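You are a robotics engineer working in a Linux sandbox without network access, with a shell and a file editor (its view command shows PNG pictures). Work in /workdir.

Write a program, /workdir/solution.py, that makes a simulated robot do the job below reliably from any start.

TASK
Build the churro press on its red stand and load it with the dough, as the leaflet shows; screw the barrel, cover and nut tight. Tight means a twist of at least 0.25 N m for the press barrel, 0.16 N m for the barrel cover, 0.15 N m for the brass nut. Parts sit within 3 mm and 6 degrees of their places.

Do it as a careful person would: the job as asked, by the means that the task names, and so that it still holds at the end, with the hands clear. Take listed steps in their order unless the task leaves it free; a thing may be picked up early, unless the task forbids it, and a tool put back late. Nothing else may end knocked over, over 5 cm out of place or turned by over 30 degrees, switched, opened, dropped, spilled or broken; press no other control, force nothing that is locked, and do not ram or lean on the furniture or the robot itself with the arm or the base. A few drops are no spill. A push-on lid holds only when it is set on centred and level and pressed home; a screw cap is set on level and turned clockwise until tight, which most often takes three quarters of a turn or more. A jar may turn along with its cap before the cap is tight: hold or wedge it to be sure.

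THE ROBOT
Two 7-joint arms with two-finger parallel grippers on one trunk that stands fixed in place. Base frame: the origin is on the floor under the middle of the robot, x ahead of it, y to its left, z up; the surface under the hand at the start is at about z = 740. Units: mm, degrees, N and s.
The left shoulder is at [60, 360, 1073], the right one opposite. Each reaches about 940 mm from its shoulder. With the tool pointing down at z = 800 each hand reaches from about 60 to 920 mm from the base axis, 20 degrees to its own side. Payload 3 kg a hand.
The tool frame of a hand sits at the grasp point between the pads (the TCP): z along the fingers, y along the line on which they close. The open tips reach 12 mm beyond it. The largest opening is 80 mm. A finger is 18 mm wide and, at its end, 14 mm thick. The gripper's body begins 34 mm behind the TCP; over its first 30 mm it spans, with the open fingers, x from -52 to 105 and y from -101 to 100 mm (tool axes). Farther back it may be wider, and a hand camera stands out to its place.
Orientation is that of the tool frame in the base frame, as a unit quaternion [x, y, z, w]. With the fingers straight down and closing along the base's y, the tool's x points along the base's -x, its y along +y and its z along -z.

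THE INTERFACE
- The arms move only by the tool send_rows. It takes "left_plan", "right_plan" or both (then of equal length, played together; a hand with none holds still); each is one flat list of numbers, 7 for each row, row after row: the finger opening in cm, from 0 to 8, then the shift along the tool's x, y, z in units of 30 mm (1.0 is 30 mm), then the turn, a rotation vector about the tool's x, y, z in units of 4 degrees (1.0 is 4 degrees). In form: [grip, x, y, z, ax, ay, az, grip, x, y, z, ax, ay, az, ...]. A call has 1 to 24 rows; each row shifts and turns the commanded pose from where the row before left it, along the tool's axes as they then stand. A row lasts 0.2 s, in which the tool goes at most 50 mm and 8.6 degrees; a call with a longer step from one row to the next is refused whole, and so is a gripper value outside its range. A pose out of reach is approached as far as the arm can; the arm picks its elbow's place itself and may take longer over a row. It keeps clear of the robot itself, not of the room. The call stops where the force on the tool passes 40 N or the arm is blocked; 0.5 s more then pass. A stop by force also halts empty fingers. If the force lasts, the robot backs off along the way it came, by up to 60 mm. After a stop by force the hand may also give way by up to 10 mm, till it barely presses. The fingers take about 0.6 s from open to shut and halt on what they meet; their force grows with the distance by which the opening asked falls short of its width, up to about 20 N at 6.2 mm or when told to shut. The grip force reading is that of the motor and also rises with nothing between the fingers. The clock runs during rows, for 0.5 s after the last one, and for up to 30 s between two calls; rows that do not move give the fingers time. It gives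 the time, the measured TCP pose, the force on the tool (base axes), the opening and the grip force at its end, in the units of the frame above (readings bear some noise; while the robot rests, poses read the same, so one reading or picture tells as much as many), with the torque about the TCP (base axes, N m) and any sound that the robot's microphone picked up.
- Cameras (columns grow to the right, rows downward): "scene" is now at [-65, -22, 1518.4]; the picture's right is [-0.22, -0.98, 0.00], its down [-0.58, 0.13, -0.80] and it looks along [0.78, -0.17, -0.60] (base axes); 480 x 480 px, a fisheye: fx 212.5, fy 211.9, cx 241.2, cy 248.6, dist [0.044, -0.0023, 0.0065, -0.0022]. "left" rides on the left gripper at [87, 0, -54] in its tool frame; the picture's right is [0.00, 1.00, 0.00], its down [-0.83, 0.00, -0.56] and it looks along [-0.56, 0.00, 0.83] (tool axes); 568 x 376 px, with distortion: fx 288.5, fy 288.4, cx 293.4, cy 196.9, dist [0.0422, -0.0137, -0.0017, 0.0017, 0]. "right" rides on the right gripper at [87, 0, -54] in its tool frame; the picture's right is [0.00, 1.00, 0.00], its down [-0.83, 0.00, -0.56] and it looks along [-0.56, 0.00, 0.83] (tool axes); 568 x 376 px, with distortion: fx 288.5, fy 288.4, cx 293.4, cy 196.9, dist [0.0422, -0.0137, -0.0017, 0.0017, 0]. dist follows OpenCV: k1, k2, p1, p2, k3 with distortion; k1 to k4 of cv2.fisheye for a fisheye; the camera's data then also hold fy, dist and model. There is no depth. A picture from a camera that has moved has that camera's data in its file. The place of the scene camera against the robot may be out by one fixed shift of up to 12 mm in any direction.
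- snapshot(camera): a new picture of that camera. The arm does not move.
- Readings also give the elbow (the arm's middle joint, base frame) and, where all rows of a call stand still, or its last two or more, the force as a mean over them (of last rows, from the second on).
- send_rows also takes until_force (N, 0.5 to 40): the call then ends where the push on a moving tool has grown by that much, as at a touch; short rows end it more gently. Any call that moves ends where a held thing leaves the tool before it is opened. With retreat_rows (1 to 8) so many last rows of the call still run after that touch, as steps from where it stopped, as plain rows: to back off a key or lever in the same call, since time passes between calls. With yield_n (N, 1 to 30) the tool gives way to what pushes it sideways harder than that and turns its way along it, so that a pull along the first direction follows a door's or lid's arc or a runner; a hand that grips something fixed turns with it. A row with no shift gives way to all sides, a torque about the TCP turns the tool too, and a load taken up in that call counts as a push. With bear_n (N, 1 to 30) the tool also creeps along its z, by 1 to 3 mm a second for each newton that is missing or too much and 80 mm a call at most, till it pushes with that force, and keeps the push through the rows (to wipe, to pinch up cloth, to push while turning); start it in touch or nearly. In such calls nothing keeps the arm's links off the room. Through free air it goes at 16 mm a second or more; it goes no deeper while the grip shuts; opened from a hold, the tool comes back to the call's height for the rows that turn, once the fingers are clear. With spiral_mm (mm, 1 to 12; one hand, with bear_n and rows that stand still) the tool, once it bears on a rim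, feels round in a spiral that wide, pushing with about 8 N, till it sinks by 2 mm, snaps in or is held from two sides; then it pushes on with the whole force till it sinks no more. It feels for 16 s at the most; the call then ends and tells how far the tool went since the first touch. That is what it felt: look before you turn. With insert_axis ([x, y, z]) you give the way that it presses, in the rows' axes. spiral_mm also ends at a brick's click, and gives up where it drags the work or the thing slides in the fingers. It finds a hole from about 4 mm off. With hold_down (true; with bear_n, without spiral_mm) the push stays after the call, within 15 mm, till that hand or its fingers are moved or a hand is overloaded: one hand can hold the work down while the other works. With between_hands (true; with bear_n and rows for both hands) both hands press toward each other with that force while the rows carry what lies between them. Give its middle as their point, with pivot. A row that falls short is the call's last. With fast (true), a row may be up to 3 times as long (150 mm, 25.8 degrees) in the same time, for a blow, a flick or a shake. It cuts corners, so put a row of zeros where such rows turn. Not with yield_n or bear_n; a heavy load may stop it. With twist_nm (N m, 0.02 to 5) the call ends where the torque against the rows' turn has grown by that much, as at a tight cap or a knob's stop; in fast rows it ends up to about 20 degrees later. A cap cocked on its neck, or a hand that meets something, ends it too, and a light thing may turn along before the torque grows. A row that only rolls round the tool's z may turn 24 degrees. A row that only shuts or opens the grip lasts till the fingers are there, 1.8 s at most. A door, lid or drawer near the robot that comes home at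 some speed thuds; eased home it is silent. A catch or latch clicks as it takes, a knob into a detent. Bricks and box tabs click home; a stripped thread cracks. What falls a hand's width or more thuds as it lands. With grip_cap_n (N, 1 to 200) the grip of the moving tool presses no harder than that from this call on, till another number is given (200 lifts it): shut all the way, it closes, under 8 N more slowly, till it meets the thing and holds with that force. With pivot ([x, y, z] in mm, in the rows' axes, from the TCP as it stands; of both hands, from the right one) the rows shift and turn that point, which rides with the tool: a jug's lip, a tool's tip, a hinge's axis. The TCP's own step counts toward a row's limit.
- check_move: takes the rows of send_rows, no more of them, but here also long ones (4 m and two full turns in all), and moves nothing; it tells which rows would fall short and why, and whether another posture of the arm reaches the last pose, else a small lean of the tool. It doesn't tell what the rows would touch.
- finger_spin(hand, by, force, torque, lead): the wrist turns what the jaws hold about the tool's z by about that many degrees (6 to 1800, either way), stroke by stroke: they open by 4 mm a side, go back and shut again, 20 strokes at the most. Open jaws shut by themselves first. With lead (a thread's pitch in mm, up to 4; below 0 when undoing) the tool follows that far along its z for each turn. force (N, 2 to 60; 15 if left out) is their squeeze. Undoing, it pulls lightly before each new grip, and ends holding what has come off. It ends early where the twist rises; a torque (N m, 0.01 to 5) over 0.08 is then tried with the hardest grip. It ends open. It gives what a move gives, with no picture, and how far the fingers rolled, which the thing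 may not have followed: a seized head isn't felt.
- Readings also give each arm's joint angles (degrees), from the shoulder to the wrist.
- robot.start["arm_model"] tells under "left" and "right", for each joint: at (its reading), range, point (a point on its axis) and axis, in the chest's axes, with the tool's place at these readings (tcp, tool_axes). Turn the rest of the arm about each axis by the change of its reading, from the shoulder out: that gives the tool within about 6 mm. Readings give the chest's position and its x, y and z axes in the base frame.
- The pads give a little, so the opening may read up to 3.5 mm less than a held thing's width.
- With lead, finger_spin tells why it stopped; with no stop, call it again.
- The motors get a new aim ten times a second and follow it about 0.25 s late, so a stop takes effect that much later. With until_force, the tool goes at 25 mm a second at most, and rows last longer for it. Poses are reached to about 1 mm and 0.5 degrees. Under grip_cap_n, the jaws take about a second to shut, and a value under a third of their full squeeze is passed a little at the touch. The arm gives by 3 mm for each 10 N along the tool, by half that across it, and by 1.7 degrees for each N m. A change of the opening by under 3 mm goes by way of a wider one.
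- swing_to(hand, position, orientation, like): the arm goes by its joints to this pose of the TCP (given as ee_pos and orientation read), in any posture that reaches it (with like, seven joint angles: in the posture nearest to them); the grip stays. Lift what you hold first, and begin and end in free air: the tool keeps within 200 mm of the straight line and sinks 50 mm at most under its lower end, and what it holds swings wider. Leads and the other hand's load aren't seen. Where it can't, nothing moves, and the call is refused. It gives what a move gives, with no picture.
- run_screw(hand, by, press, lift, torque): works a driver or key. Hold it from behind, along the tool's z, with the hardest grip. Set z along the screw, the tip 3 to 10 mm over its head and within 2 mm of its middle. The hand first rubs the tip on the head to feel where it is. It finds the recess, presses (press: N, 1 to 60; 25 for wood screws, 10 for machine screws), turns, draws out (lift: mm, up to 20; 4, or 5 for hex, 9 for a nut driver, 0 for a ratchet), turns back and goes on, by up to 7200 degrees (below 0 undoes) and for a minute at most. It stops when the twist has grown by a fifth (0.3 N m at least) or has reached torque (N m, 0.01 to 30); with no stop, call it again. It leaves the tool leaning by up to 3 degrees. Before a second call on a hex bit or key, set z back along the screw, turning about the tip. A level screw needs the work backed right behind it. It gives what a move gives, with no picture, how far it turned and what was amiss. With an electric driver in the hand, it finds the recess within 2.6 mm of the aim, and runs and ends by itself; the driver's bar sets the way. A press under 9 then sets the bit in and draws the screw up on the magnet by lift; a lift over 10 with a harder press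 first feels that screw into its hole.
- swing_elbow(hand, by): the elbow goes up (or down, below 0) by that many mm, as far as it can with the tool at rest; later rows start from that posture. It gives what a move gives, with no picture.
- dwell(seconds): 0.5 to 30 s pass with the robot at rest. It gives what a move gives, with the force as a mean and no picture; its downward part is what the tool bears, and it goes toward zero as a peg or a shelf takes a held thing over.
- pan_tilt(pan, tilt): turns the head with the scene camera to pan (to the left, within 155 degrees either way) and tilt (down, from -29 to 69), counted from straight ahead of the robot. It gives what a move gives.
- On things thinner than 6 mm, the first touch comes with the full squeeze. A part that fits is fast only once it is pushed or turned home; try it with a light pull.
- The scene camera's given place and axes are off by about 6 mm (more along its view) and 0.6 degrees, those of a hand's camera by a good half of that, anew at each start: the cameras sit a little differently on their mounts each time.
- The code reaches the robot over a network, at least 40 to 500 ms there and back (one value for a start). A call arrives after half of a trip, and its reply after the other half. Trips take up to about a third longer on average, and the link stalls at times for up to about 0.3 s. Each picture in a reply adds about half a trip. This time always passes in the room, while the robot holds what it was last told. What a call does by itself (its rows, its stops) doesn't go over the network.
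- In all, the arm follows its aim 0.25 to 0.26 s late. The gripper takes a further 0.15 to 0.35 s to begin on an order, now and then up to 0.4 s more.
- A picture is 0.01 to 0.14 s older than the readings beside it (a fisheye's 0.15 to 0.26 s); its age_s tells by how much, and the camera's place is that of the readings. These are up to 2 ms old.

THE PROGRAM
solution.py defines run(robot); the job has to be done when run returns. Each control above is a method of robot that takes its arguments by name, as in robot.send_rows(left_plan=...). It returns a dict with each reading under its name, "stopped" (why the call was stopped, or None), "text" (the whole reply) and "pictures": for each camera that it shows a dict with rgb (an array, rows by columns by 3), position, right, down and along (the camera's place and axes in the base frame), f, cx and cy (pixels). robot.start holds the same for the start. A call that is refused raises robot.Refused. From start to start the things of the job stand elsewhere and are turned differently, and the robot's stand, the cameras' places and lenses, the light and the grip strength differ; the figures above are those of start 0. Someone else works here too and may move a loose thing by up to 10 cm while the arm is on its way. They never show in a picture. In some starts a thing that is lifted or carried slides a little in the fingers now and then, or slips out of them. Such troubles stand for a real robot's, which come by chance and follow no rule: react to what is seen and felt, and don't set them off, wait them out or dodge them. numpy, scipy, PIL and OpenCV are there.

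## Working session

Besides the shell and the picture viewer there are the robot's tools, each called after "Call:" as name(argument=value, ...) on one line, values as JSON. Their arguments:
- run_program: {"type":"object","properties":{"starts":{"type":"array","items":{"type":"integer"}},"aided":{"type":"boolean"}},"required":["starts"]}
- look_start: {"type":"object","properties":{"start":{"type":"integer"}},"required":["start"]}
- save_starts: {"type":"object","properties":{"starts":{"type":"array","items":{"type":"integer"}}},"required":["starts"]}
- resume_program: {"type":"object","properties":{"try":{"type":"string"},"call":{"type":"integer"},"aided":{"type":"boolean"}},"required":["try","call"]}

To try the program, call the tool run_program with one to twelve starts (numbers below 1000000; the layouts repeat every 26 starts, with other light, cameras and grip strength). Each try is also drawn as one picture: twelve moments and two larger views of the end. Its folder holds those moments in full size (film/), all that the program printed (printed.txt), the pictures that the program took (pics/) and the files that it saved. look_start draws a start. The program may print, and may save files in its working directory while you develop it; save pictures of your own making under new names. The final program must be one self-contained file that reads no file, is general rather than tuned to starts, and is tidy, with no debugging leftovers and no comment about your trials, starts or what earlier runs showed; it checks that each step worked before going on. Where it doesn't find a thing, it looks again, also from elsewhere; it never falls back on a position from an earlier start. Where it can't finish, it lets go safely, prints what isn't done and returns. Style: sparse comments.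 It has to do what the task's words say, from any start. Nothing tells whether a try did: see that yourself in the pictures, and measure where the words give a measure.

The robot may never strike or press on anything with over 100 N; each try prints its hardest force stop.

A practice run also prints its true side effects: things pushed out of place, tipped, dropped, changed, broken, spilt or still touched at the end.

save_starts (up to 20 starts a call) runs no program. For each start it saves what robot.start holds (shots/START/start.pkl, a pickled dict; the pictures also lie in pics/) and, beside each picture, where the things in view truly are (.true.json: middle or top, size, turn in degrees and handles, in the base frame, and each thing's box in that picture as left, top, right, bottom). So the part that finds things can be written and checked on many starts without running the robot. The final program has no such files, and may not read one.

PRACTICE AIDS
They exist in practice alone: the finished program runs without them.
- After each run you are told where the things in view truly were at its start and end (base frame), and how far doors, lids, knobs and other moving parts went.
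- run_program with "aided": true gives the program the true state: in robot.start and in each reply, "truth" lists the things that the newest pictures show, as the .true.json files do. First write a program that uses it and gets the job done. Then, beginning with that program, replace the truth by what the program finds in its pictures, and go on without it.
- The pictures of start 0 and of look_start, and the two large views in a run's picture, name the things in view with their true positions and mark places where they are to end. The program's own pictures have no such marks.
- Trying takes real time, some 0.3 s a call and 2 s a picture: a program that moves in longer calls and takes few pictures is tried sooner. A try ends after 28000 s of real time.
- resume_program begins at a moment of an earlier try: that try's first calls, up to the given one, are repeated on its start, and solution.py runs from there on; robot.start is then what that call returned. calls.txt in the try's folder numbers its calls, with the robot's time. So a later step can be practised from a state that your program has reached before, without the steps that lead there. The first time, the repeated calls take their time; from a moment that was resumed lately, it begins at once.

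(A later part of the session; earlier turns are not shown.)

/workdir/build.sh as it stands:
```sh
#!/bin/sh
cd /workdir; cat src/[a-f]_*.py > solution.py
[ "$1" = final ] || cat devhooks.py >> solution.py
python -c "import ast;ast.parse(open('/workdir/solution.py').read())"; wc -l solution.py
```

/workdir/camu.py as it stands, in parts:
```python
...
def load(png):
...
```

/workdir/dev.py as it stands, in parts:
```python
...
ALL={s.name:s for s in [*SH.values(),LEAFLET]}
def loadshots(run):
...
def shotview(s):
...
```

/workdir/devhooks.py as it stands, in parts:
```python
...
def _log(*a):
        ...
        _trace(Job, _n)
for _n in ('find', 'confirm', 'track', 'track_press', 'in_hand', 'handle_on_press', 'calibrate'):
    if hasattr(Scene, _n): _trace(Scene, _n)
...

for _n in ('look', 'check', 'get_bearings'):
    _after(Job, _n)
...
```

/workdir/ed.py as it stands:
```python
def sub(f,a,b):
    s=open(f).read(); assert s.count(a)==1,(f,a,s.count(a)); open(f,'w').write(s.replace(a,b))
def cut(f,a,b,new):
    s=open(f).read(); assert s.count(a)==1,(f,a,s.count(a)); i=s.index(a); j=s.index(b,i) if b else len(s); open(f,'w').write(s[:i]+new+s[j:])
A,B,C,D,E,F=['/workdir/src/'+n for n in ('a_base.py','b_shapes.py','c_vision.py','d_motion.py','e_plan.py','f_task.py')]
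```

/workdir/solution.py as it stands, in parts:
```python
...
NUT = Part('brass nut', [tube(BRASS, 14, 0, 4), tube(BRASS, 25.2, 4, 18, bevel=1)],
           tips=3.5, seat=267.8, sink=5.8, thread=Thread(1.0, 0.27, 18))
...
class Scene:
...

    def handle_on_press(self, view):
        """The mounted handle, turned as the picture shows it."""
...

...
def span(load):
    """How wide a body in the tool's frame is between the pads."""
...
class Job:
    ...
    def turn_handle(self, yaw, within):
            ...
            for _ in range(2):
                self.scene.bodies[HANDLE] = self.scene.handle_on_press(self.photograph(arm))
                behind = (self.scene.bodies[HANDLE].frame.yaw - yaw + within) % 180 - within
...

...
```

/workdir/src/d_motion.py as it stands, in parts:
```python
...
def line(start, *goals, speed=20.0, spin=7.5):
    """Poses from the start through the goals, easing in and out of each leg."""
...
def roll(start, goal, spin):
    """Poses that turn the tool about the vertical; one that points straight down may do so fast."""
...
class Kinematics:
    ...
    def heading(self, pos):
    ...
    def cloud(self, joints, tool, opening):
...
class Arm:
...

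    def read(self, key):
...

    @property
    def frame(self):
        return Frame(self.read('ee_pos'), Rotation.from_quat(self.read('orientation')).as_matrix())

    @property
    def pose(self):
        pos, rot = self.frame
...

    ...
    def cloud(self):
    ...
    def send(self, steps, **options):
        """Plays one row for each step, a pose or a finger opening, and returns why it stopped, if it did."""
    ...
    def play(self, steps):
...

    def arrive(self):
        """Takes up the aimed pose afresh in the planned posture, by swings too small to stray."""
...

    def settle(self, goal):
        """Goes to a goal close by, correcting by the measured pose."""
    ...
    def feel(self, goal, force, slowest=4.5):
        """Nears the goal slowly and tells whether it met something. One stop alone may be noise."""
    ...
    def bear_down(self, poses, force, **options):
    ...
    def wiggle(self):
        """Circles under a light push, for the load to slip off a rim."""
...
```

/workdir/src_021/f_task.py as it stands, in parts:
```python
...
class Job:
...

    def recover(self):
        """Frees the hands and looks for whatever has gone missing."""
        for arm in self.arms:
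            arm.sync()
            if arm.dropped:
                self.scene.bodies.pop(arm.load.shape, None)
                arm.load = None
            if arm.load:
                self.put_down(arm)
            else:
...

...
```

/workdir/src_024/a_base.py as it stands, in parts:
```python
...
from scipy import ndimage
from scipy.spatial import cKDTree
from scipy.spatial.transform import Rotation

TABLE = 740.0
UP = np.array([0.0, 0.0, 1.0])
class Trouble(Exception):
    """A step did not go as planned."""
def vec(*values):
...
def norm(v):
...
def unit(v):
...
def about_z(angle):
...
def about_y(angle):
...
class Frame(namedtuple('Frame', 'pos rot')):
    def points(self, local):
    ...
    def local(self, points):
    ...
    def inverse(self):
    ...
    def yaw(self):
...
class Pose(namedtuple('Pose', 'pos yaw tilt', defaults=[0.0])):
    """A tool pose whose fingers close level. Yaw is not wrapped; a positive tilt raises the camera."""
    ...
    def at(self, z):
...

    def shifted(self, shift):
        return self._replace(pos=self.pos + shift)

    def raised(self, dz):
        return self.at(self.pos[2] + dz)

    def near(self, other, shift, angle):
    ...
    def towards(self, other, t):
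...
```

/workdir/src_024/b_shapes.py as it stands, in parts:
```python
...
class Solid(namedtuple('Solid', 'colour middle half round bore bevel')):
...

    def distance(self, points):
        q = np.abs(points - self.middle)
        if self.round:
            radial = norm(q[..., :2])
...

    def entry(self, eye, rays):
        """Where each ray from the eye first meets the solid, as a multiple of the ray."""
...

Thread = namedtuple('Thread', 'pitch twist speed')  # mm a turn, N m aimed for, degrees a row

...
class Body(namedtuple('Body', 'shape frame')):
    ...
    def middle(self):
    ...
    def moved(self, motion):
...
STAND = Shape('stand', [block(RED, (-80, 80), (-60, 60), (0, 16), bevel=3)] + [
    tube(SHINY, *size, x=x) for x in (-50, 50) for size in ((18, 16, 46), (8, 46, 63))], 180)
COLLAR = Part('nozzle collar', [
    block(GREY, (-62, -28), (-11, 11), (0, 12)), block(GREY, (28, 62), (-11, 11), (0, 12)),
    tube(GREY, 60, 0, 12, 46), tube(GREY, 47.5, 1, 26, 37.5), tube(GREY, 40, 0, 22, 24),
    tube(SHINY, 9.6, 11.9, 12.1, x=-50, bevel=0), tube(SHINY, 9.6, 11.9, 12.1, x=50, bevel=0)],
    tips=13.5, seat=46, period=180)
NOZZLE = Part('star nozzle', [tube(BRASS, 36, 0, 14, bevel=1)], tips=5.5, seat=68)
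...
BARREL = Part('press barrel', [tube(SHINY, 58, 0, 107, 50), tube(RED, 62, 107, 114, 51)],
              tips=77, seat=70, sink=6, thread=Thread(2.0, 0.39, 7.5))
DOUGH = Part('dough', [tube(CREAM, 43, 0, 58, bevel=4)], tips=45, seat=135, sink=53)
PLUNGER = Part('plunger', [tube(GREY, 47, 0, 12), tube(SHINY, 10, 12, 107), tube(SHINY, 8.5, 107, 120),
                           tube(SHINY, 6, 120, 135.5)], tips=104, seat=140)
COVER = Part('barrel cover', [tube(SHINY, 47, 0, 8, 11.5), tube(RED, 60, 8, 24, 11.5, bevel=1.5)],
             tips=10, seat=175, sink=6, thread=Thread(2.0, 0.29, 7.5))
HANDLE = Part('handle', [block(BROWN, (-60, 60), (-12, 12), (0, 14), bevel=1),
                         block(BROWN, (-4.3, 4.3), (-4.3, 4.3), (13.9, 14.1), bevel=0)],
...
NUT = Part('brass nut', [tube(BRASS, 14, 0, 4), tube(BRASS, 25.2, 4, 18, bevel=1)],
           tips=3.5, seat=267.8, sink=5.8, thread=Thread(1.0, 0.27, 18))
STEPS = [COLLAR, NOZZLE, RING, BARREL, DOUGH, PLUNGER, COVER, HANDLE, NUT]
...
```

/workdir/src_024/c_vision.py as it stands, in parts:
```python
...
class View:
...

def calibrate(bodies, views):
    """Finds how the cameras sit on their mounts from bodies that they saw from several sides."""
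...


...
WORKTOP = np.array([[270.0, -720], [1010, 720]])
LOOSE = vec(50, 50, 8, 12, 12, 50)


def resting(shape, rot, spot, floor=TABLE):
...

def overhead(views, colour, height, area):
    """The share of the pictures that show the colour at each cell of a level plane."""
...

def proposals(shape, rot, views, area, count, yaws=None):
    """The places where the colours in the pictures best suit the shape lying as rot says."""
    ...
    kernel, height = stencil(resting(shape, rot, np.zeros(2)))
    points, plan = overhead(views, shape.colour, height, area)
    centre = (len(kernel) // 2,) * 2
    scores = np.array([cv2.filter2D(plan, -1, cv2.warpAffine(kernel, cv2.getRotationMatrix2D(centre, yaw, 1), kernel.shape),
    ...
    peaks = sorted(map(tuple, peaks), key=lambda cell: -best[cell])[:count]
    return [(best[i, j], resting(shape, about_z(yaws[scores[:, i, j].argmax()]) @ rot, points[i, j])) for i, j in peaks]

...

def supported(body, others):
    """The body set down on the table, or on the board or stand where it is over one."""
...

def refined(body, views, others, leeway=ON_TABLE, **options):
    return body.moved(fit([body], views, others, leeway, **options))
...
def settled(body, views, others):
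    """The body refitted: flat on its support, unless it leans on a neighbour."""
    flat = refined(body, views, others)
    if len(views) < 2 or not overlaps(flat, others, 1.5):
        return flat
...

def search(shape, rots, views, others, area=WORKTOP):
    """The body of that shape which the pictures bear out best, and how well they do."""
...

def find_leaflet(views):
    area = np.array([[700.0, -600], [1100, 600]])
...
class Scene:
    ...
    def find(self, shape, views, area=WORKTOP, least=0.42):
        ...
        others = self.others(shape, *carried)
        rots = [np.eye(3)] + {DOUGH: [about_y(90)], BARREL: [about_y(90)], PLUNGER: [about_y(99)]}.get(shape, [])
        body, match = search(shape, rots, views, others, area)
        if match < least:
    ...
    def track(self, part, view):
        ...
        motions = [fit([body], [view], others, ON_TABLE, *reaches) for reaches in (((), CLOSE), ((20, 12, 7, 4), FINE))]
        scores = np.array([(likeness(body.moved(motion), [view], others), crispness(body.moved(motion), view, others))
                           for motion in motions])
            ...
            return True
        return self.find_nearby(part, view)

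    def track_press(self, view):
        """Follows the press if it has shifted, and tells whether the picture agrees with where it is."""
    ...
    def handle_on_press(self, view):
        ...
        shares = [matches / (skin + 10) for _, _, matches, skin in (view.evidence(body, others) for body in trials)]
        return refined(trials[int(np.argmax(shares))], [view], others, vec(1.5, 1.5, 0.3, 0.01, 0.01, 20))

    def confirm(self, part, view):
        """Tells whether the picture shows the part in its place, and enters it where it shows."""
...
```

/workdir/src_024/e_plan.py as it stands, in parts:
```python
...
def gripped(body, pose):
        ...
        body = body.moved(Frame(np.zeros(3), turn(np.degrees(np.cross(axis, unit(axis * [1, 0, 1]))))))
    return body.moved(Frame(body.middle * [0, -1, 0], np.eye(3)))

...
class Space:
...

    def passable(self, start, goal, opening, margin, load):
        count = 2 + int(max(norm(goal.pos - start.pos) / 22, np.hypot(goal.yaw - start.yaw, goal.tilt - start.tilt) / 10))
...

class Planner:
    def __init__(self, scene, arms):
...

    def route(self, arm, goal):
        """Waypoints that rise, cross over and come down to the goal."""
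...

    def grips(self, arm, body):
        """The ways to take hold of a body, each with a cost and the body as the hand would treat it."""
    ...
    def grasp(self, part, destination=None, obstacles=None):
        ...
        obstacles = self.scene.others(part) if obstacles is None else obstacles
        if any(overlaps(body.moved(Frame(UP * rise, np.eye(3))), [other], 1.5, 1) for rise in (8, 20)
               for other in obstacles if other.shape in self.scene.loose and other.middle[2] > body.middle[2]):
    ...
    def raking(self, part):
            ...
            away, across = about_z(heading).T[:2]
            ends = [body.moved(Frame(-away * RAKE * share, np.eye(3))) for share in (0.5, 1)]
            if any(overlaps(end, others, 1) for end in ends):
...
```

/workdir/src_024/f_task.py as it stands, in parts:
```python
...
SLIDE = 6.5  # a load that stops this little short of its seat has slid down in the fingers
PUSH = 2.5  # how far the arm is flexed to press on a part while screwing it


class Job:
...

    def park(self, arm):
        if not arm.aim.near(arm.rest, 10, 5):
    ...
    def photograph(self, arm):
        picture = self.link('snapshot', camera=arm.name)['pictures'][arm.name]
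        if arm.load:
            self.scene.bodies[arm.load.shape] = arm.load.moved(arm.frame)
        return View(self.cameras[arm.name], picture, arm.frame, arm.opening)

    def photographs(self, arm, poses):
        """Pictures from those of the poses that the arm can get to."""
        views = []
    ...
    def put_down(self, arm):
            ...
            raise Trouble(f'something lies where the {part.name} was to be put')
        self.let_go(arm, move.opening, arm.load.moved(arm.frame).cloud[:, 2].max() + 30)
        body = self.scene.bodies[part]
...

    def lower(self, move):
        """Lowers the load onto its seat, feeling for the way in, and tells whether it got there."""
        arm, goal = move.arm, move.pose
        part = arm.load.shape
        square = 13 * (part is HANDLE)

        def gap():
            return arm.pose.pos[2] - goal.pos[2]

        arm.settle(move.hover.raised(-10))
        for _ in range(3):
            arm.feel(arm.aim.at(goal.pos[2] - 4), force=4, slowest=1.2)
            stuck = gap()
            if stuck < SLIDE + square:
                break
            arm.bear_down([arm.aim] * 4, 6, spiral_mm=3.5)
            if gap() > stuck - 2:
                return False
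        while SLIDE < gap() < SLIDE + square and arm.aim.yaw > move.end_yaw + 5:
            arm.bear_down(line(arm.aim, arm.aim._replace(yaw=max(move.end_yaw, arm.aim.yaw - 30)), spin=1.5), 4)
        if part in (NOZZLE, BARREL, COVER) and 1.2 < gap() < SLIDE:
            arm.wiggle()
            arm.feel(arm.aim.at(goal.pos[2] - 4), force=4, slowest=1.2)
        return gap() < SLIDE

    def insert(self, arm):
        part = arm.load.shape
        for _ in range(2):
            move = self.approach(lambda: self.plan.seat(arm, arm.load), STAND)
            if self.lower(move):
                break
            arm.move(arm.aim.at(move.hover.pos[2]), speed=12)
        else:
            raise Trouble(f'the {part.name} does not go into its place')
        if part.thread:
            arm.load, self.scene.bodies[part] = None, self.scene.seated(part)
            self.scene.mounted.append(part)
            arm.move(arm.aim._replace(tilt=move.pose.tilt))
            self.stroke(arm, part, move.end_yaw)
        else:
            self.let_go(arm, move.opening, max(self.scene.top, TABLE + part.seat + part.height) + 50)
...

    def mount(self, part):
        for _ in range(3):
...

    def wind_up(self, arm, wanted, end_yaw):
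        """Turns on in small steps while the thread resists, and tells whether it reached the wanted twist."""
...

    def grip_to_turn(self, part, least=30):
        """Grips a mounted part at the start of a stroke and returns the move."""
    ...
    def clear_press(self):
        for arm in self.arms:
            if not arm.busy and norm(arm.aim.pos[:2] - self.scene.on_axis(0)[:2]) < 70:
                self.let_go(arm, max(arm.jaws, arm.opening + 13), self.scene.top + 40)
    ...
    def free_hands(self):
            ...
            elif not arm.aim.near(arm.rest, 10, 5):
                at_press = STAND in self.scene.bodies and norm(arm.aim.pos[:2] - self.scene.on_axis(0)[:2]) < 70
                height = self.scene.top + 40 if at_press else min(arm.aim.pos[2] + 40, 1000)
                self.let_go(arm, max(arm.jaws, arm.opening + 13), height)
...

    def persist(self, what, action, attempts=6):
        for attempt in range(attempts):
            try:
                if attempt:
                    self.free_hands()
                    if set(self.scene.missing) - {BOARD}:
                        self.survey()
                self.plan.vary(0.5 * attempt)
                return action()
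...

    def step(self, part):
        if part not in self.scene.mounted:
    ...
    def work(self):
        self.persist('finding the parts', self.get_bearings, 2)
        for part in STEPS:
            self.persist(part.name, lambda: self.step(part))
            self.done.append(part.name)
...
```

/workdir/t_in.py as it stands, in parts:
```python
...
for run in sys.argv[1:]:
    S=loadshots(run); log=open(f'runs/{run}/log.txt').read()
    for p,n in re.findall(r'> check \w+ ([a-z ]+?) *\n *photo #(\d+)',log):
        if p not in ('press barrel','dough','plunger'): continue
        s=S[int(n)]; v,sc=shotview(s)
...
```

```bash
cd /workdir && cat > e1.py <<'EOF'
exec(open('/workdir/ed.py').read())
sub(A,"from scipy.spatial import cKDTree\n","from scipy.sparse.csgraph import dijkstra\nfrom scipy.spatial import cKDTree\n")
# shapes
sub(B,"""Thread = namedtuple('Thread', 'pitch twist speed')  # mm a turn, N m aimed for, degrees a row""",
"""# mm a turn; N m that count as tight; N m that end a stroke; degrees a row; mm of the arm's flex that push it on
Thread = namedtuple('Thread', 'pitch twist stop speed push')""")
sub(B,"thread=Thread(2.0, 0.39, 7.5))","thread=Thread(2.0, 0.25, 0.33, 7.5, 2.5))")
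sub(B,"thread=Thread(2.0, 0.29, 7.5))","thread=Thread(2.0, 0.16, 0.25, 7.5, 2.5))")
sub(B,"thread=Thread(1.0, 0.27, 18))","thread=Thread(1.0, 0.15, 0.17, 18, 3.5))")
sub(B,"""    def distance(self, points):
        return self.shape.distance(self.frame.local(points))
""","""    def shifted(self, shift):
        return Body(self.shape, Frame(self.frame.pos + shift, self.frame.rot))

    def distance(self, points):
        return self.shape.distance(self.frame.local(points))
""")
# vision
sub(C,'''def calibrate(bodies, views):''','''def agreement(body, views, others):
    return likeness(body, views, others) + np.mean([crispness(body, view, others) for view in views])


def calibrate(bodies, views):''')
sub(C,'''LOOSE = vec(50, 50, 8, 12, 12, 50)
''','''LOOSE = vec(50, 50, 8, 12, 12, 50)
SNUG = vec(1.5, 1.5, 0.01, 0.01, 0.01, 20)
''')
sub(C,'''def overhead(views,''','''def attitudes(shape):
    """The ways in which a thing may come to rest."""
    return [np.eye(3)] + {DOUGH: [about_y(90)], BARREL: [about_y(90)], PLUNGER: [about_y(99)]}.get(shape, [])


def overhead(views,''')
sub(C,"def proposals(shape, rot, views, area, count, yaws=None):","def proposals(shape, rot, views, area, count, yaws=None, floor=TABLE):")
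sub(C,"overhead(views, shape.colour, height, area)\n    centre","overhead(views, shape.colour, height + floor - TABLE, area)\n    centre")
sub(C,"""    return [(best[i, j], resting(shape, about_z(yaws[scores[:, i, j].argmax()]) @ rot, points[i, j])) for i, j in peaks]""",
"""    return [(best[cell], resting(shape, about_z(yaws[scores[:, *cell].argmax()]) @ rot, points[cell], floor)) for cell in peaks]""".replace("scores[:, *cell].argmax()","scores.argmax(0)[cell]"))
cut(C,"def supported(body, others):","def refined(",'''def rise_under(body, others, slack):
    """The thickness of the board or the stand's plate if the body's middle is over it, give or take the slack."""
    plates = [(other.shape.solids[0], other.frame.local(body.middle)) for other in others
              if other.shape in (BOARD, STAND) and body.shape.size < other.shape.size]
    return max((2 * plate.half[2] for plate, spot in plates if plate.distance(vec(spot[:2], plate.middle[2])) < slack), default=0)


def supported(body, others):
    return resting(body.shape, body.frame.rot, body.middle, TABLE + rise_under(body, others, 6))


''')
cut(C,"def search(shape,","def find_leaflet",'''def search(shape, views, others, area):
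    """The body of that shape which the pictures bear out best, and how well they do."""
    found = [(0.0, 0.0, None)]
    for rot in attitudes(shape):
        candidates = []
        for score, body in proposals(shape, rot, views, area, 15):
            seen = [view for view in views if view.shows(view.project(body.middle), -20)]
            sight = sum((unit(view.eye.pos - body.middle) for view in seen), 1e-3 * UP)
            levels = [body.shifted(sight / sight[2] * rise) for rise in {0, rise_under(body, others, 25)}]
            candidates += [(score, level, seen) for level in levels if seen and not overlaps(level, others, 10, 0.2)]
        for score, body, seen in candidates[:4]:
            if score > 0.5 * candidates[0][0]:
                body = supported(refined(body, seen, others, rough=(12, 8, 5), fine=(3, 2)), others)
                match = likeness(body, seen, others) * (not overlaps(body, others, 8))
                found.append((match * (0.5 + score), match, body))
    return max(found, key=lambda entry: entry[0])[:0:-1]


def presence(body, views, others):
    """Over 1 if the pictures show a part on the press. Grey ones go by their edges, the dough by its top."""
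    if body.shape in (COLLAR, PLUNGER):
        return np.mean([crispness(body, view, others) for view in views]) / 0.42
    if body.shape is DOUGH:
        matches, skin = sum(view.evidence(body, others) for view in views)[2:]
        return matches / (skin + 5) / 0.25
    return likeness(body, views, others) / 0.3


''')
sub(C,"""        rots = [np.eye(3)] + {DOUGH: [about_y(90)], BARREL: [about_y(90)], PLUNGER: [about_y(99)]}.get(shape, [])
        body, match = search(shape, rots, views, others, area)""","""        body, match = search(shape, views, others, area)""")
sub(C,"""    flat = refined(body, views, others)
    if len(views) < 2 or not overlaps(flat, others, 1.5):""","""    flat = refined(supported(body, others), views, others)
    if not overlaps(flat, others, 1.5):""")
cut(C,"        scores = np.array([(likeness(body.moved(motion)","        return self.find_nearby(part, view)",'''        scores = [agreement(body.moved(motion), [view], others) for motion in motions]
        if max(scores) > 0.8:
            self.move([part], tempered(motions[np.argmax(scores)], body, 0.5))
            return True
''')
sub(C,'''    def track_press(self, view):''','''    def track_load(self, body, view):
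        """Enters a held part, lower down if it is a long one that has slid in the fingers."""
        if body.shape in (BARREL, PLUNGER):
            others = self.others(body.shape)
            trials = [body.shifted(-UP * slid) for slid in range(0, 26, 2)]
            scores = [agreement(refined(trial, [view], others, SNUG / 2, rough=(), fine=(4, 2)), [view], others) for trial in trials]
            body = trials[np.argmax(scores) if max(scores) > max(scores[:3]) + 0.25 else 0]
        self.bodies[body.shape] = body
        return body

    def track_press(self, view):''')
sub(C,"[view], others, vec(1.5, 1.5, 0.3, 0.01, 0.01, 20))","[view], others, SNUG)")
cut(C,"    def confirm(self, part, view):",None,'''    def enter_mounted(self, part, rot=None):
        place = self.seated(part)
        self.bodies[part] = place if rot is None else Body(part, Frame(place.frame.pos, rot))
        if part not in self.mounted:
            self.mounted.append(part)

    def confirm(self, part, view):
        """Enters the part as mounted if the picture shows it in its place, and tells whether it does."""
        place, others = self.seated(part), self.others(part)
        if part is HANDLE:
            body = self.handle_on_press(view)
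        elif part in (COLLAR, DOUGH, PLUNGER):
            body = refined(place, [view], others, ON_TABLE if part is COLLAR else SNUG / 2, rough=(), fine=CLOSE)
        else:
            body = refined(place, [view], others, rough=(12, 8, 5))
        if part is NOZZLE:
            body = refined(body, [view], others, vec(5, 5, 1.5, 8, 8, 0.01), rough=(6, 4))
        if presence(body, [view], others) < 1 or norm(body.middle - place.middle) > 3.5 or body.frame.lean > 3.5:
            return False
        felt = self.bodies[part]
        self.enter_mounted(part, body.frame.rot if part is HANDLE else None)
        if part is COLLAR:
            self.bodies[part] = place.shifted(vec((body.middle + felt.middle - 2 * place.middle)[:2] / 3, 0))
        return True

    def find_on_press(self, part, views):
        """Enters the part if the pictures show it on the press: as mounted if it is in its place, else as loose."""
        self.mounted = [other for other in self.mounted if other is not part]
        self.bodies.pop(part, None)
        place, others = self.seated(part), self.others()
        area = place.middle[:2] + [[-50 - part.size], [50 + part.size]]
        trials = [place, place.shifted(UP * min(part.sink, 6))] + [
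            body for rot, floor in product(attitudes(part), (TABLE + part.seat, self.top))
            for _, body in proposals(part, rot, views, area, 1, floor=floor)]
        trials = [refined(refined(body, views, others), views, others, LOOSE, rough=(9, 6, 4)) for body in trials]
        trials = [body for body in trials if presence(body, views, others) > 1.2 and not overlaps(body, others, 8, 1)]
        body = max(trials, key=lambda body: agreement(body, views, others), default=None)
        if body:
            self.bodies[part] = body
            off = body.middle - place.middle
            slack = 3 if part in (DOUGH, PLUNGER) else 0
            if norm(off[:2]) < 2.5 + slack and off[2] < 2 + slack + 6 * bool(part.thread) and body.frame.lean < 3.5 + 2 * slack:
                self.enter_mounted(part, about_z(body.frame.yaw) if part is HANDLE else None)
''')
# planning
cut(E,"    def passable(self, start,","class Planner",'''    def passable(self, start, goal, opening, margin, load, grace):
        """Whether the arm can go straight to the goal; the first few postures, as many as `grace`, may be awkward."""
        count = 2 + int(max(norm(goal.pos - start.pos) / 22, np.hypot(goal.yaw - start.yaw, goal.tilt - start.tilt) / 10))
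        poses = [start.towards(goal, t) for t in np.linspace(0, 1, count)]
        if margin and any(self.crowding(pose, opening, margin, load) == np.inf for pose in poses):
            return False
        joints, costs = self.postures(poses)
        return np.isfinite(costs[min(grace, count - 1):]).all() and np.abs(np.diff(joints, axis=0)).max() < 45


''')
cut(E,"    def route(self, arm, goal):","    def grips(self",'''    def waypoints(self, arm, goal):
        """The start, the goal, poses over each of them, and easy ones to pass through."""
        start, shoulder = arm.aim, arm.kin.shoulder
        ups, downs = ([pose.raised(rise) for rise in (25, 60, 110, 170, 240, 320) if pose.pos[2] + rise < 1170]
                      for pose in (start, goal))
        vias = [Pose(vec(shoulder[:2] + reach * unit(pose.pos[:2] - shoulder[:2]), height), pose.yaw)
                for pose in (start.towards(goal, 0.5), start, goal) for reach in (450, 600) for height in (950, 1090, 1170)]
        vias += [Pose(pose.pos + UP * rise, pose.yaw) for pose in (start, goal) if abs(pose.tilt) > 5 for rise in (60, 130)]
        return [start, goal, *ups, *downs, *vias], range(2, 2 + len(ups)), range(2 + len(ups), 2 + len(ups) + len(downs))

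    def route(self, arm, goal):
        """The shortest chain of waypoints that rises, crosses over and comes down to the goal."""
        space = self.space(arm, self.scene.others(arm.load and arm.load.shape))
        nodes, ups, downs = self.waypoints(arm, goal)
        upright = [(0, up) for up in ups] + [(down, 1) for down in downs]
        places = np.array([node.pos for node in nodes])
        usable = np.isfinite(space.postures(nodes)[1]) | (np.arange(len(nodes)) == 0)

        @cache
        def passable(a, b, margin, grace):
            return space.passable(nodes[a], nodes[b], max(arm.jaws, arm.opening), margin, arm.load, grace)

        for margin, grace in (20, 1), (8, 1), (8, 4):
            lengths = np.where(usable, norm(places[:, None] - places) + 100, np.inf)
            lengths[tuple(np.array(upright, int).reshape(-1, 2).T)] -= 99
            while (before := dijkstra(lengths, indices=0, return_predecessors=True)[1])[1] >= 0:
                path = [1]
                while path[0]:
                    path.insert(0, before[path[0]])
                blocked = next((leg for leg in zip(path, path[1:])
                                if not passable(*leg, 0 if leg in upright else margin, 1 if leg[0] else grace)), None)
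                if not blocked:
                    return [nodes[i] for i in path[1:]]
                lengths[blocked] = np.inf
        raise Trouble(f'the {arm.name} hand finds no clear way')

''')
sub(E,"overlaps(body.moved(Frame(UP * rise, np.eye(3))), [other], 1.5, 1)","overlaps(body.shifted(UP * rise), [other], 1.5, 1)")
sub(E,"[body.moved(Frame(-away * RAKE * share, np.eye(3))) for share","[body.shifted(-away * RAKE * share) for share")
sub(E,"return body.moved(Frame(body.middle * [0, -1, 0], np.eye(3)))","return body.shifted(body.middle * [0, -1, 0])")
# task
sub(F,"PUSH = 2.5  # how far the arm is flexed to press on a part while screwing it\n","")
sub(F,"""        if arm.load:
            self.scene.bodies[arm.load.shape] = arm.load.moved(arm.frame)
        return View(self.cameras[arm.name], picture, arm.frame, arm.opening)
""","""        view = View(self.cameras[arm.name], picture, arm.frame, arm.opening)
        if arm.load:
            arm.load = self.scene.track_load(arm.held, view).moved(arm.frame.inverse())
        return view
""")
sub(D,"""    @property
    def dropped(self):""","""    @property
    def held(self):
        return self.load.moved(self.frame)

    @property
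    def dropped(self):""")
sub(F,"""            self.scene.bodies[arm.load.shape] = arm.load.moved(arm.frame)
        arm.load, arm.busy = None, False
        clear = arm.aim.raised(5)
        arm.play([opening, *line(arm.aim, clear, clear.at(max(height, clear.pos[2])), speed=25)])
""","""            self.scene.bodies[arm.load.shape] = arm.held
        arm.load, arm.busy = None, False
        arm.open(opening)
        clear = arm.aim.raised(5)
        arm.move(clear, clear.at(max(height, clear.pos[2])), speed=25)
""")
sub(D,"""    def arrive(self):""","""    def open(self, opening):
        for _ in range(3):
            self.send([opening])
            if self.opening > self.jaws - 3:
                return
        raise Trouble(f'the {self.name} hand does not open')

    def arrive(self):""")
sub(F,"arm.load.moved(arm.frame).cloud[:, 2].max() + 30","arm.held.cloud[:, 2].max() + 30")
cut(F,"    def lower(self, move):","    def mount(self, part):",'''    def lower(self, move):
        """Lowers the load onto its seat, feeling for the way in, and tells whether it got there."""
        arm, part = move.arm, move.arm.load.shape
        square = 13 * (part is HANDLE)
        deepest = move.pose.pos[2] - 4 * (part is not DOUGH)

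        def gap():
            return arm.held.frame.pos[2] - TABLE - part.seat

        arm.settle(move.hover.raised(-10))
        for _ in range(3):
            arm.feel(arm.aim.at(deepest), force=4, slowest=1.2)
            if gap() >= SLIDE and part in (BARREL, PLUNGER):
                self.photograph(arm)
            stuck = gap()
            if stuck < SLIDE + square:
                break
            arm.bear_down([arm.aim] * 4, 6, spiral_mm=3.5)
            if gap() > stuck - 2:
                return False
        while SLIDE < gap() < SLIDE + square and arm.aim.yaw > move.end_yaw + 5:
            arm.bear_down(line(arm.aim, arm.aim._replace(yaw=max(move.end_yaw, arm.aim.yaw - 30)), spin=1.5), 4)
        if part in (NOZZLE, BARREL, COVER) and 1.2 < gap() < SLIDE:
            arm.wiggle()
            arm.feel(arm.aim.at(deepest), force=4, slowest=1.2)
        return gap() < SLIDE

    def insert(self, arm):
        part = arm.load.shape
        for _ in range(2):
            move = self.approach(lambda: self.plan.seat(arm, arm.load), STAND)
            if self.lower(move):
                break
            arm.move(arm.aim.at(move.hover.pos[2]), speed=12)
        else:
            raise Trouble(f'the {part.name} does not go into its place')
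        if part.thread:
            arm.load = None
            self.scene.enter_mounted(part)
            arm.move(arm.aim._replace(tilt=move.pose.tilt))
            self.stroke(arm, part, move.end_yaw)
        else:
            self.let_go(arm, move.opening, max(self.scene.top, TABLE + part.seat + part.height) + 50)
            self.check(arm, part)

    def check(self, arm, part):
        view = self.photograph(arm)
        self.scene.track_press(view)
        if not self.scene.confirm(part, view) and not self.inspect(part):
            raise Trouble(f'the {part.name} does not show in its place')

    def inspect(self, part):
        """Looks for the part on the press from several sides, and tells whether it is in its place."""
        above = self.scene.on_axis(max(self.scene.top - TABLE, part.seat) + part.height + 50)
        above[2] = min(above[2], self.scene.top + 90)
        for arm in sorted(self.arms, key=lambda arm: norm(arm.aim.pos - above)):
            arm.jaws = 80.0
            views = self.photographs(arm, [Pose(above, arm.kin.heading(above) + yaw) for yaw in (100, 0, -100)])
            if len(views) > 1:
                self.scene.track_press(views[0])
                self.scene.find_on_press(part, views)
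                return part in self.scene.mounted
        raise Trouble('no hand can look at the press')

''')
cut(F,"    def wind_up(self","    def grip_to_turn",'''    def wind_up(self, arm, tight, end_yaw):
        """Turns on in small steps while the thread resists, and tells whether the twist got over `tight`:
        well over it at once, or a little over it for long, as when the pads slip."""
        twists = []
        while arm.aim.yaw > end_yaw - 6:
            arm.play([arm.aim._replace(yaw=arm.aim.yaw - 2.5)])
            twists.append(arm.read('wrist_torque')[2])
            if len(twists) > 1 and np.mean(twists[-2:]) > tight + 0.14 or len(twists) > 13 and np.mean(twists[-10:]) > tight + 0.03:
                return True
            if len(twists) > 3 and max(twists[-3:]) < 0.6 * tight:
                break
        return False

    def stroke(self, arm, part, end_yaw):
        """Pushes on the gripped part and turns it clockwise to that yaw. Tells whether it got tight."""
        pitch, tight, stop, speed, push = part.thread
        while arm.aim.yaw > end_yaw + 3:
            start = arm.aim.raised(-push)
            end = start._replace(yaw=end_yaw).raised(-pitch * (start.yaw - end_yaw) / 360)
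            if not arm.send([start, *roll(start, end, speed)[:-1], end.raised(push)], twist_nm=stop):
                break
            arm.move(arm.aim._replace(tilt=start.tilt))
            if self.wind_up(arm, tight, end_yaw):
                return True
            push = 0
        return False

''')
sub(F,"""                if attempt:
                    self.free_hands()
                    if set(self.scene.missing) - {BOARD}:
                        self.survey()
""","""                if attempt:
                    self.recover()
""")
sub(F,"""    def persist(self, what""","""    def recover(self):
        self.free_hands()
        part = next((part for part in STEPS if part not in self.scene.mounted), None)
        if part and STAND in self.scene.bodies and (part in self.scene.missing or self.at_press(self.scene.bodies[part].middle)):
            self.inspect(part)
        if set(self.scene.missing) - {BOARD}:
            self.survey()

    def persist(self, what""")
sub(F,"""                at_press = STAND in self.scene.bodies and norm(arm.aim.pos[:2] - self.scene.on_axis(0)[:2]) < 70
                height = self.scene.top + 40 if at_press else""","""                height = self.scene.top + 40 if self.at_press(arm.aim.pos) else""")
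sub(F,"if not arm.busy and norm(arm.aim.pos[:2] - self.scene.on_axis(0)[:2]) < 70:","if not arm.busy and self.at_press(arm.aim.pos):")
sub(F,"""    def park(self, arm):""","""    def at_press(self, pos):
        return STAND in self.scene.bodies and norm(pos[:2] - self.scene.on_axis(0)[:2]) < 70

    def park(self, arm):""")
EOF
cp -r src src_028 && python e1.py && ./build.sh && export OMP_NUM_THREADS=1 OPENBLAS_NUM_THREADS=1 && (python t_plan.py 0 1 2 3 4 5 20 23 | cut -c1-250)
```

```text
2012 solution.py
0  col:r noz:r rin:r bar:l/t24(3.1)~r280 dou:r plu:r cov:r/t50(3.4)~r60 han:r nut:r~r280 help l -61 t-75 c1.1 16s
1  shut-in [aside handle r0] col:r noz:r rin:l bar:r~r290 dou:l plu:r cov:r/t50(3.4)~r60 han:l nut:l~l280 help r 90 t-90 c0.8 19s
2  col:r noz:r rin:r bar:r~r280 dou:l plu:l/t-12 cov:r/t50(2.5)~r270 han:r/t-12 [aside nut r50] nut:l~l280 help r 61 t-90 c0.7 18s
3  col:r noz:l rin:l bar:l~l290 dou:l plu:r cov:r/t50(2.5)~r280 han:r nut:r/t-24~r280 help r 64 t-90 c0.7 19s
4  col:l noz:r/t12 rin:r/t12 bar:r~r280 dou:l plu:r cov:r/t50(3.3)~r70 han:r nut:r~r280 help l -59 t-90 c0.6 23s
5  col:l noz:l rin:l bar:l~l280 dou:l plu:r/t-12 cov:l/t50(3.9)~l40 han:r/t-12 nut:r/t-12~l280 help r 40 t-90 c1.1 13s
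20  shut-in [blocker nozzle] [blocker plunger] [rake right Pose(pos=array([864. , -52. , 757.2]), yaw=np.float64(180.0), tilt=32) c1.4] [aside handle r0] col:l noz:l rin:l bar:l~r280 dou:l plu:r cov:r/t50(2.5)~r290 han:l nut:r~r280 help l -105 t-90 c
23  col:l noz:l rin:l bar:l~l280 dou:l plu:l cov:l/t50(3.7)~l60 [aside handle r0] han:l nut:r/t24(3.1)~l270 help r 66 t-75 c1.2 15s
```

```bash
cd /workdir && cat > e2.py <<'EOF'
exec(open('/workdir/ed.py').read())
sub(F,"""        above = self.scene.on_axis(max(self.scene.top - TABLE, part.seat) + part.height + 50)
        above[2] = min(above[2], self.scene.top + 90)
""","""        self.scene.bodies.setdefault(part, self.scene.seated(part))
        above = self.scene.on_axis(max(self.scene.top - TABLE, part.seat + part.height) + 65)
""")
cut(F,"    def recover(self):","    def step(self",'''    def recover(self, part):
        """Frees the hands and looks for what is lost, the part in work first of all on the press."""
        self.free_hands()
        if part and (part in self.scene.missing or self.at_press(self.scene.bodies[part].middle)):
            self.inspect(part)
        if set(self.scene.missing) - {BOARD}:
            self.survey()

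    def persist(self, what, action, part=None, attempts=6):
        for attempt in range(attempts):
            try:
                if attempt:
                    self.recover(part)
                self.plan.vary(0.5 * attempt)
                return action()
            except Trouble as trouble:
                print(f'{what}: {trouble}')
        raise Trouble(f'gave up on this step: {what}')

''')
sub(F,"self.get_bearings, 2)","self.get_bearings, attempts=2)")
sub(F,"lambda: self.step(part))","lambda: self.step(part), part)")
sub(C,"product(attitudes(part), (TABLE + part.seat, self.top))","product(attitudes(part), np.linspace(TABLE + part.seat, self.top, 3))")
EOF
python e2.py && ./build.sh && export OMP_NUM_THREADS=1 OPENBLAS_NUM_THREADS=1 && cat > t_perch.py <<'EOF'
from dev import *
import re
for run in sys.argv[1:]:
    S=loadshots(run); log=open(f'runs/{run}/log.txt').read()
    for p,n in re.findall(r'> check \w+ ([a-z ]+?) *\n *photo #(\d+)',log):
        s=S[int(n)]; part=ALL[p]; v,sc=shotview(s); t0=time.time()
        ok=sc.confirm(part,v)
        v,sc=shotview(s); sc.find_on_press(part,[v]); b=sc.bodies.get(part)
        out='%s %s %s confirm %s inspect %s'%(run[4:],n,p.split()[-1],ok,'mounted' if part in sc.mounted else b and ((b.middle-sc.seated(part).middle).round(1),round(b.frame.lean,1)))
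        if part in sc.mounted:
            nx=STEPS[STEPS.index(part)+1]; c=sc.confirm(nx,v); sc.find_on_press(nx,[v]); b=sc.bodies.get(nx)
            out+=' | next: %s %s'%(c,b and (b.middle,b.frame.lean,presence(b,[v],sc.others(nx))))
        print(out,'%.1fs'%(time.time()-t0))
EOF
python t_perch.py 024_start{24,2,20} > /tmp/o1 & python t_perch.py 024_start{12,15,5} > /tmp/o2; wait; cat /tmp/o1 /tmp/o2
```

```text
2012 solution.py
start24 60 collar confirm True inspect mounted | next: False None 2.0s
start24 77 nozzle confirm True inspect mounted | next: False None 2.0s
start24 90 ring confirm True inspect mounted | next: False None 3.0s
start24 128 barrel confirm True inspect mounted | next: False None 3.7s
start24 144 dough confirm True inspect mounted | next: False None 3.3s
start24 160 plunger confirm True inspect (array([-49.7, -16.7, -50.5]), 111.0) 2.4s
start24 225 cover confirm True inspect mounted | next: False None 3.0s
start24 244 handle confirm True inspect mounted | next: False None 2.0s
start2 90 collar confirm True inspect mounted | next: False None 2.2s
start2 107 nozzle confirm True inspect (array([ 0.9,  1.8, -2.2]), 3.5) 0.6s
start2 123 ring confirm True inspect mounted | next: False None 2.7s
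start2 165 barrel confirm True inspect mounted | next: False (array([ 513.17, -141.56,  900.94]), 2.9302510514581708, np.float64(1.9648261664646813)) 4.3s
start2 181 dough confirm True inspect mounted | next: False None 3.2s
start2 196 plunger confirm True inspect (array([-2.2,  0.2,  8.2]), 6.5) 2.0s
start2 244 cover confirm True inspect (array([-0.3,  1.2, -0.8]), 9.9) 1.6s
start2 260 handle confirm True inspect mounted | next: False None 1.8s
start20 132 collar confirm True inspect mounted | next: False None 2.2s
start20 147 nozzle confirm True inspect mounted | next: False None 1.3s
start20 162 ring confirm True inspect (array([0. , 1.1, 0.9]), 4.4) 1.0s
start20 212 barrel confirm True inspect mounted | next: False (array([565.7 ,  15.78, 895.06]), 88.98142720716586, np.float64(1.8173807078394397)) 3.8s
start20 261 dough confirm True inspect mounted | next: False None 2.4s
start20 279 plunger confirm True inspect mounted | next: False (array([543.05, -41.75, 914.36]), 12.389038699888868, np.float64(2.0701765540284787)) 2.8s
start20 320 cover confirm True inspect (array([ 0.4,  1.3, -6.1]), 10.6) 1.3s
start20 342 handle confirm True inspect mounted | next: False None 1.3s
start12 63 collar confirm True inspect mounted | next: False None 2.0s
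start12 81 nozzle confirm False inspect (array([ 5.2,  0.1, -5.9]), 5.2) 1.1s
start12 97 nozzle confirm True inspect (array([ 5.2, -0.2, -5.6]), 5.0) 1.1s
start12 117 nozzle confirm True inspect mounted | next: False None 1.7s
start12 132 ring confirm True inspect mounted | next: False (array([601.37, -23.81, 852.74]), 89.87046067514412, np.float64(1.2547584992238714)) 2.8s
start12 203 barrel confirm True inspect mounted | next: False None 2.6s
start12 311 dough confirm True inspect (array([1.4, 5. , 6.1]), 0.6) 1.6s
start12 328 plunger confirm True inspect (array([ 54.8,   1.3, -54.3]), 111.2) 1.9s
start12 432 cover confirm True inspect mounted | next: False None 3.1s
start12 455 handle confirm True inspect (array([-1.8, -2.7,  1.1]), 5.2) 1.4s
start15 95 collar confirm True inspect (array([-5.2, -2.4, -1.4]), 0.4) 1.7s
start15 111 nozzle confirm True inspect (array([ 4.8, -1.1, -5.5]), 1.3) 0.8s
start15 140 ring confirm True inspect mounted | next: False None 2.6s
start15 175 barrel confirm True inspect mounted | next: False None 2.9s
start5 68 collar confirm True inspect mounted | next: False None 1.8s
start5 85 nozzle confirm True inspect mounted | next: False None 1.1s
start5 99 ring confirm True inspect mounted | next: False None 2.2s
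start5 136 barrel confirm True inspect mounted | next: False None 4.4s
start5 152 dough confirm True inspect (array([-7.9, -6.6,  0.6]), 0.6) 1.8s
start5 170 plunger confirm True inspect (array([-0.9,  0.9, 14.4]), 4.1) 1.8s
start5 290 cover confirm True inspect (array([-0.9, -4.2, 14.8]), 4.5) 1.9s
start5 309 handle confirm True inspect (array([-1.4,  5. ,  0.2]), 3.3) 1.8s
```

```bash
cd /workdir && cat > e3.py <<'EOF'
exec(open('/workdir/ed.py').read())
cut(C,"    def handle_on_press(self, view):",None,'''    def handle_on_press(self, views):
        """The mounted handle, turned as the pictures show it."""
        others, spot = self.others(HANDLE), self.on_axis(HANDLE.seat)
        trials = [Body(HANDLE, Frame(spot, about_z(yaw))) for yaw in range(0, 180, 6)]
        return refined(max(trials, key=lambda body: coverage(body, views, others)), views, others, SNUG)

    def enter_mounted(self, body):
        part, place = body.shape, self.seated(body.shape)
        if part is HANDLE:
            place = Body(part, Frame(place.frame.pos, about_z(body.frame.yaw)))
        if part is COLLAR:
            place = place.shifted(vec((body.middle - place.middle)[:2] * 2 / 3, 0))
        self.bodies[part] = place
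        if part not in self.mounted:
            self.mounted.append(part)

    def confirm(self, part, views):
        """Enters the part as mounted if the pictures show it in its place, and tells whether they do."""
        place, others = self.seated(part), self.others(part)
        if part is HANDLE:
            body = self.handle_on_press(views)
        elif part in (COLLAR, DOUGH, PLUNGER):
            body = refined(place, views, others, ON_TABLE if part is COLLAR else SNUG / 2, rough=(), fine=CLOSE)
        else:
            body = refined(place, views, others, rough=(12, 8, 5))
        if part is NOZZLE:
            body = refined(body, views, others, vec(5, 5, 1.5, 8, 8, 0.01), rough=(6, 4))
        if presence(body, views, others) < 1 or norm(body.middle - place.middle) > 3.5 or body.frame.lean > 3.5:
            return False
        self.enter_mounted(body.shifted((self.bodies.get(part, body).middle - body.middle) / 2))
        return True

    def find_on_press(self, part, views):
        """Enters the part if the pictures show it on the press: as mounted if it is in its place, else as loose."""
        self.mounted = [other for other in self.mounted if other is not part]
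        self.bodies.pop(part, None)
        place, others = self.seated(part), self.others()
        area = place.middle[:2] + [[-40 - part.size], [40 + part.size]]
        trials = [place, place.shifted(UP * min(part.sink, 6))] + [
            body for rot, floor in product(attitudes(part), np.linspace(TABLE + part.seat, self.top, 3))
            for _, body in proposals(part, rot, views, area, 1, floor=floor)]
        trials = [refined(refined(body, views, others), views, others, LOOSE, rough=(9, 6, 4)) for body in trials]
        scores = [agreement(body, views, others) * (not overlaps(body, others, 8, 1)) for body in trials]
        if max(scores) < 0.85:
            self.confirm(part, views)
            return
        body = self.bodies[part] = trials[np.argmax(scores)]
        off, slack = body.middle - place.middle, 3 * (part in (DOUGH, PLUNGER))
        if norm(off[:2]) < 2.5 + slack and off[2] < 2 + slack + 6 * bool(part.thread) and body.frame.lean < 3.5 + 2 * slack:
            self.enter_mounted(body)
''')
sub(C,'''def agreement(body,''','''def coverage(body, views, others):
    """The share of the body's visible skin that has the right colour."""
    matches, skin = sum(view.evidence(body, others) for view in views)[2:]
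    return matches / (skin + 8)


def agreement(body,''')
sub(C,"""        matches, skin = sum(view.evidence(body, others) for view in views)[2:]
        return matches / (skin + 5) / 0.25
""","""        return coverage(body, views, others) / 0.24
""")
sub(F,"self.scene.confirm(part, view)","self.scene.confirm(part, [view])")
sub(F,"handle_on_press(self.photograph(arm))","handle_on_press([self.photograph(arm)])")
sub(F,"""            arm.load = None
            self.scene.enter_mounted(part)
""","""            self.scene.enter_mounted(arm.held)
            arm.load = None
""")
sub('/workdir/devhooks.py',"'in_hand', 'handle_on_press'","'find_on_press', 'handle_on_press'")
sub('/workdir/devhooks.py',"('look', 'check', 'get_bearings')","('look', 'check', 'get_bearings', 'inspect', 'survey')")
EOF
python e3.py && cat > exp_hang.py <<'EOF'


_ins, _stp, _had = Job.insert, Job.step, set()


def _hang_insert(self, arm):
    part = arm.load.shape
    if part in _had:
        return _ins(self, arm)
    _had.add(part)
    rng = np.random.default_rng(int(arm.aim.pos[0] * 100))
    move = self.approach(lambda: self.plan.seat(arm, arm.load), STAND)
    most = {BARREL: 4, PLUNGER: 3, COLLAR: 5, DOUGH: 9, NUT: 3, HANDLE: 4, COVER: 5}.get(part, 12)
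    d = unit(vec(rng.normal(size=2), 0)) * rng.uniform(0, most)
    arm.move(move.hover.shifted(d))
    print('DROP', part.name, d.round(1))
    load, arm.load = arm.load, None
    arm.play([span(load) + 6])
    self.link('dwell', seconds=1.0)
    arm.move(arm.aim.raised(25 + 30 * (part in (BARREL, PLUNGER))))
    arm.load = load
    arm.play([0])


def _hang_step(self, part):
    _stp(self, part)
    if part is not NUT:
        nx = STEPS[STEPS.index(part) + 1]
        above = self.scene.on_axis(max(self.scene.top - TABLE, nx.seat + nx.height) + 65)
        arm = min(self.arms, key=lambda arm: norm(arm.aim.pos - above))
        arm.jaws = 80.0
        _log('EXTRA', part.name)
        self.photographs(arm, [Pose(above, arm.kin.heading(above) + yaw) for yaw in (100, 0, -100)])


Job.insert, Job.step = _hang_insert, _hang_step
EOF
./build.sh && cat exp_hang.py >> solution.py
```

```text
2017 solution.py
```

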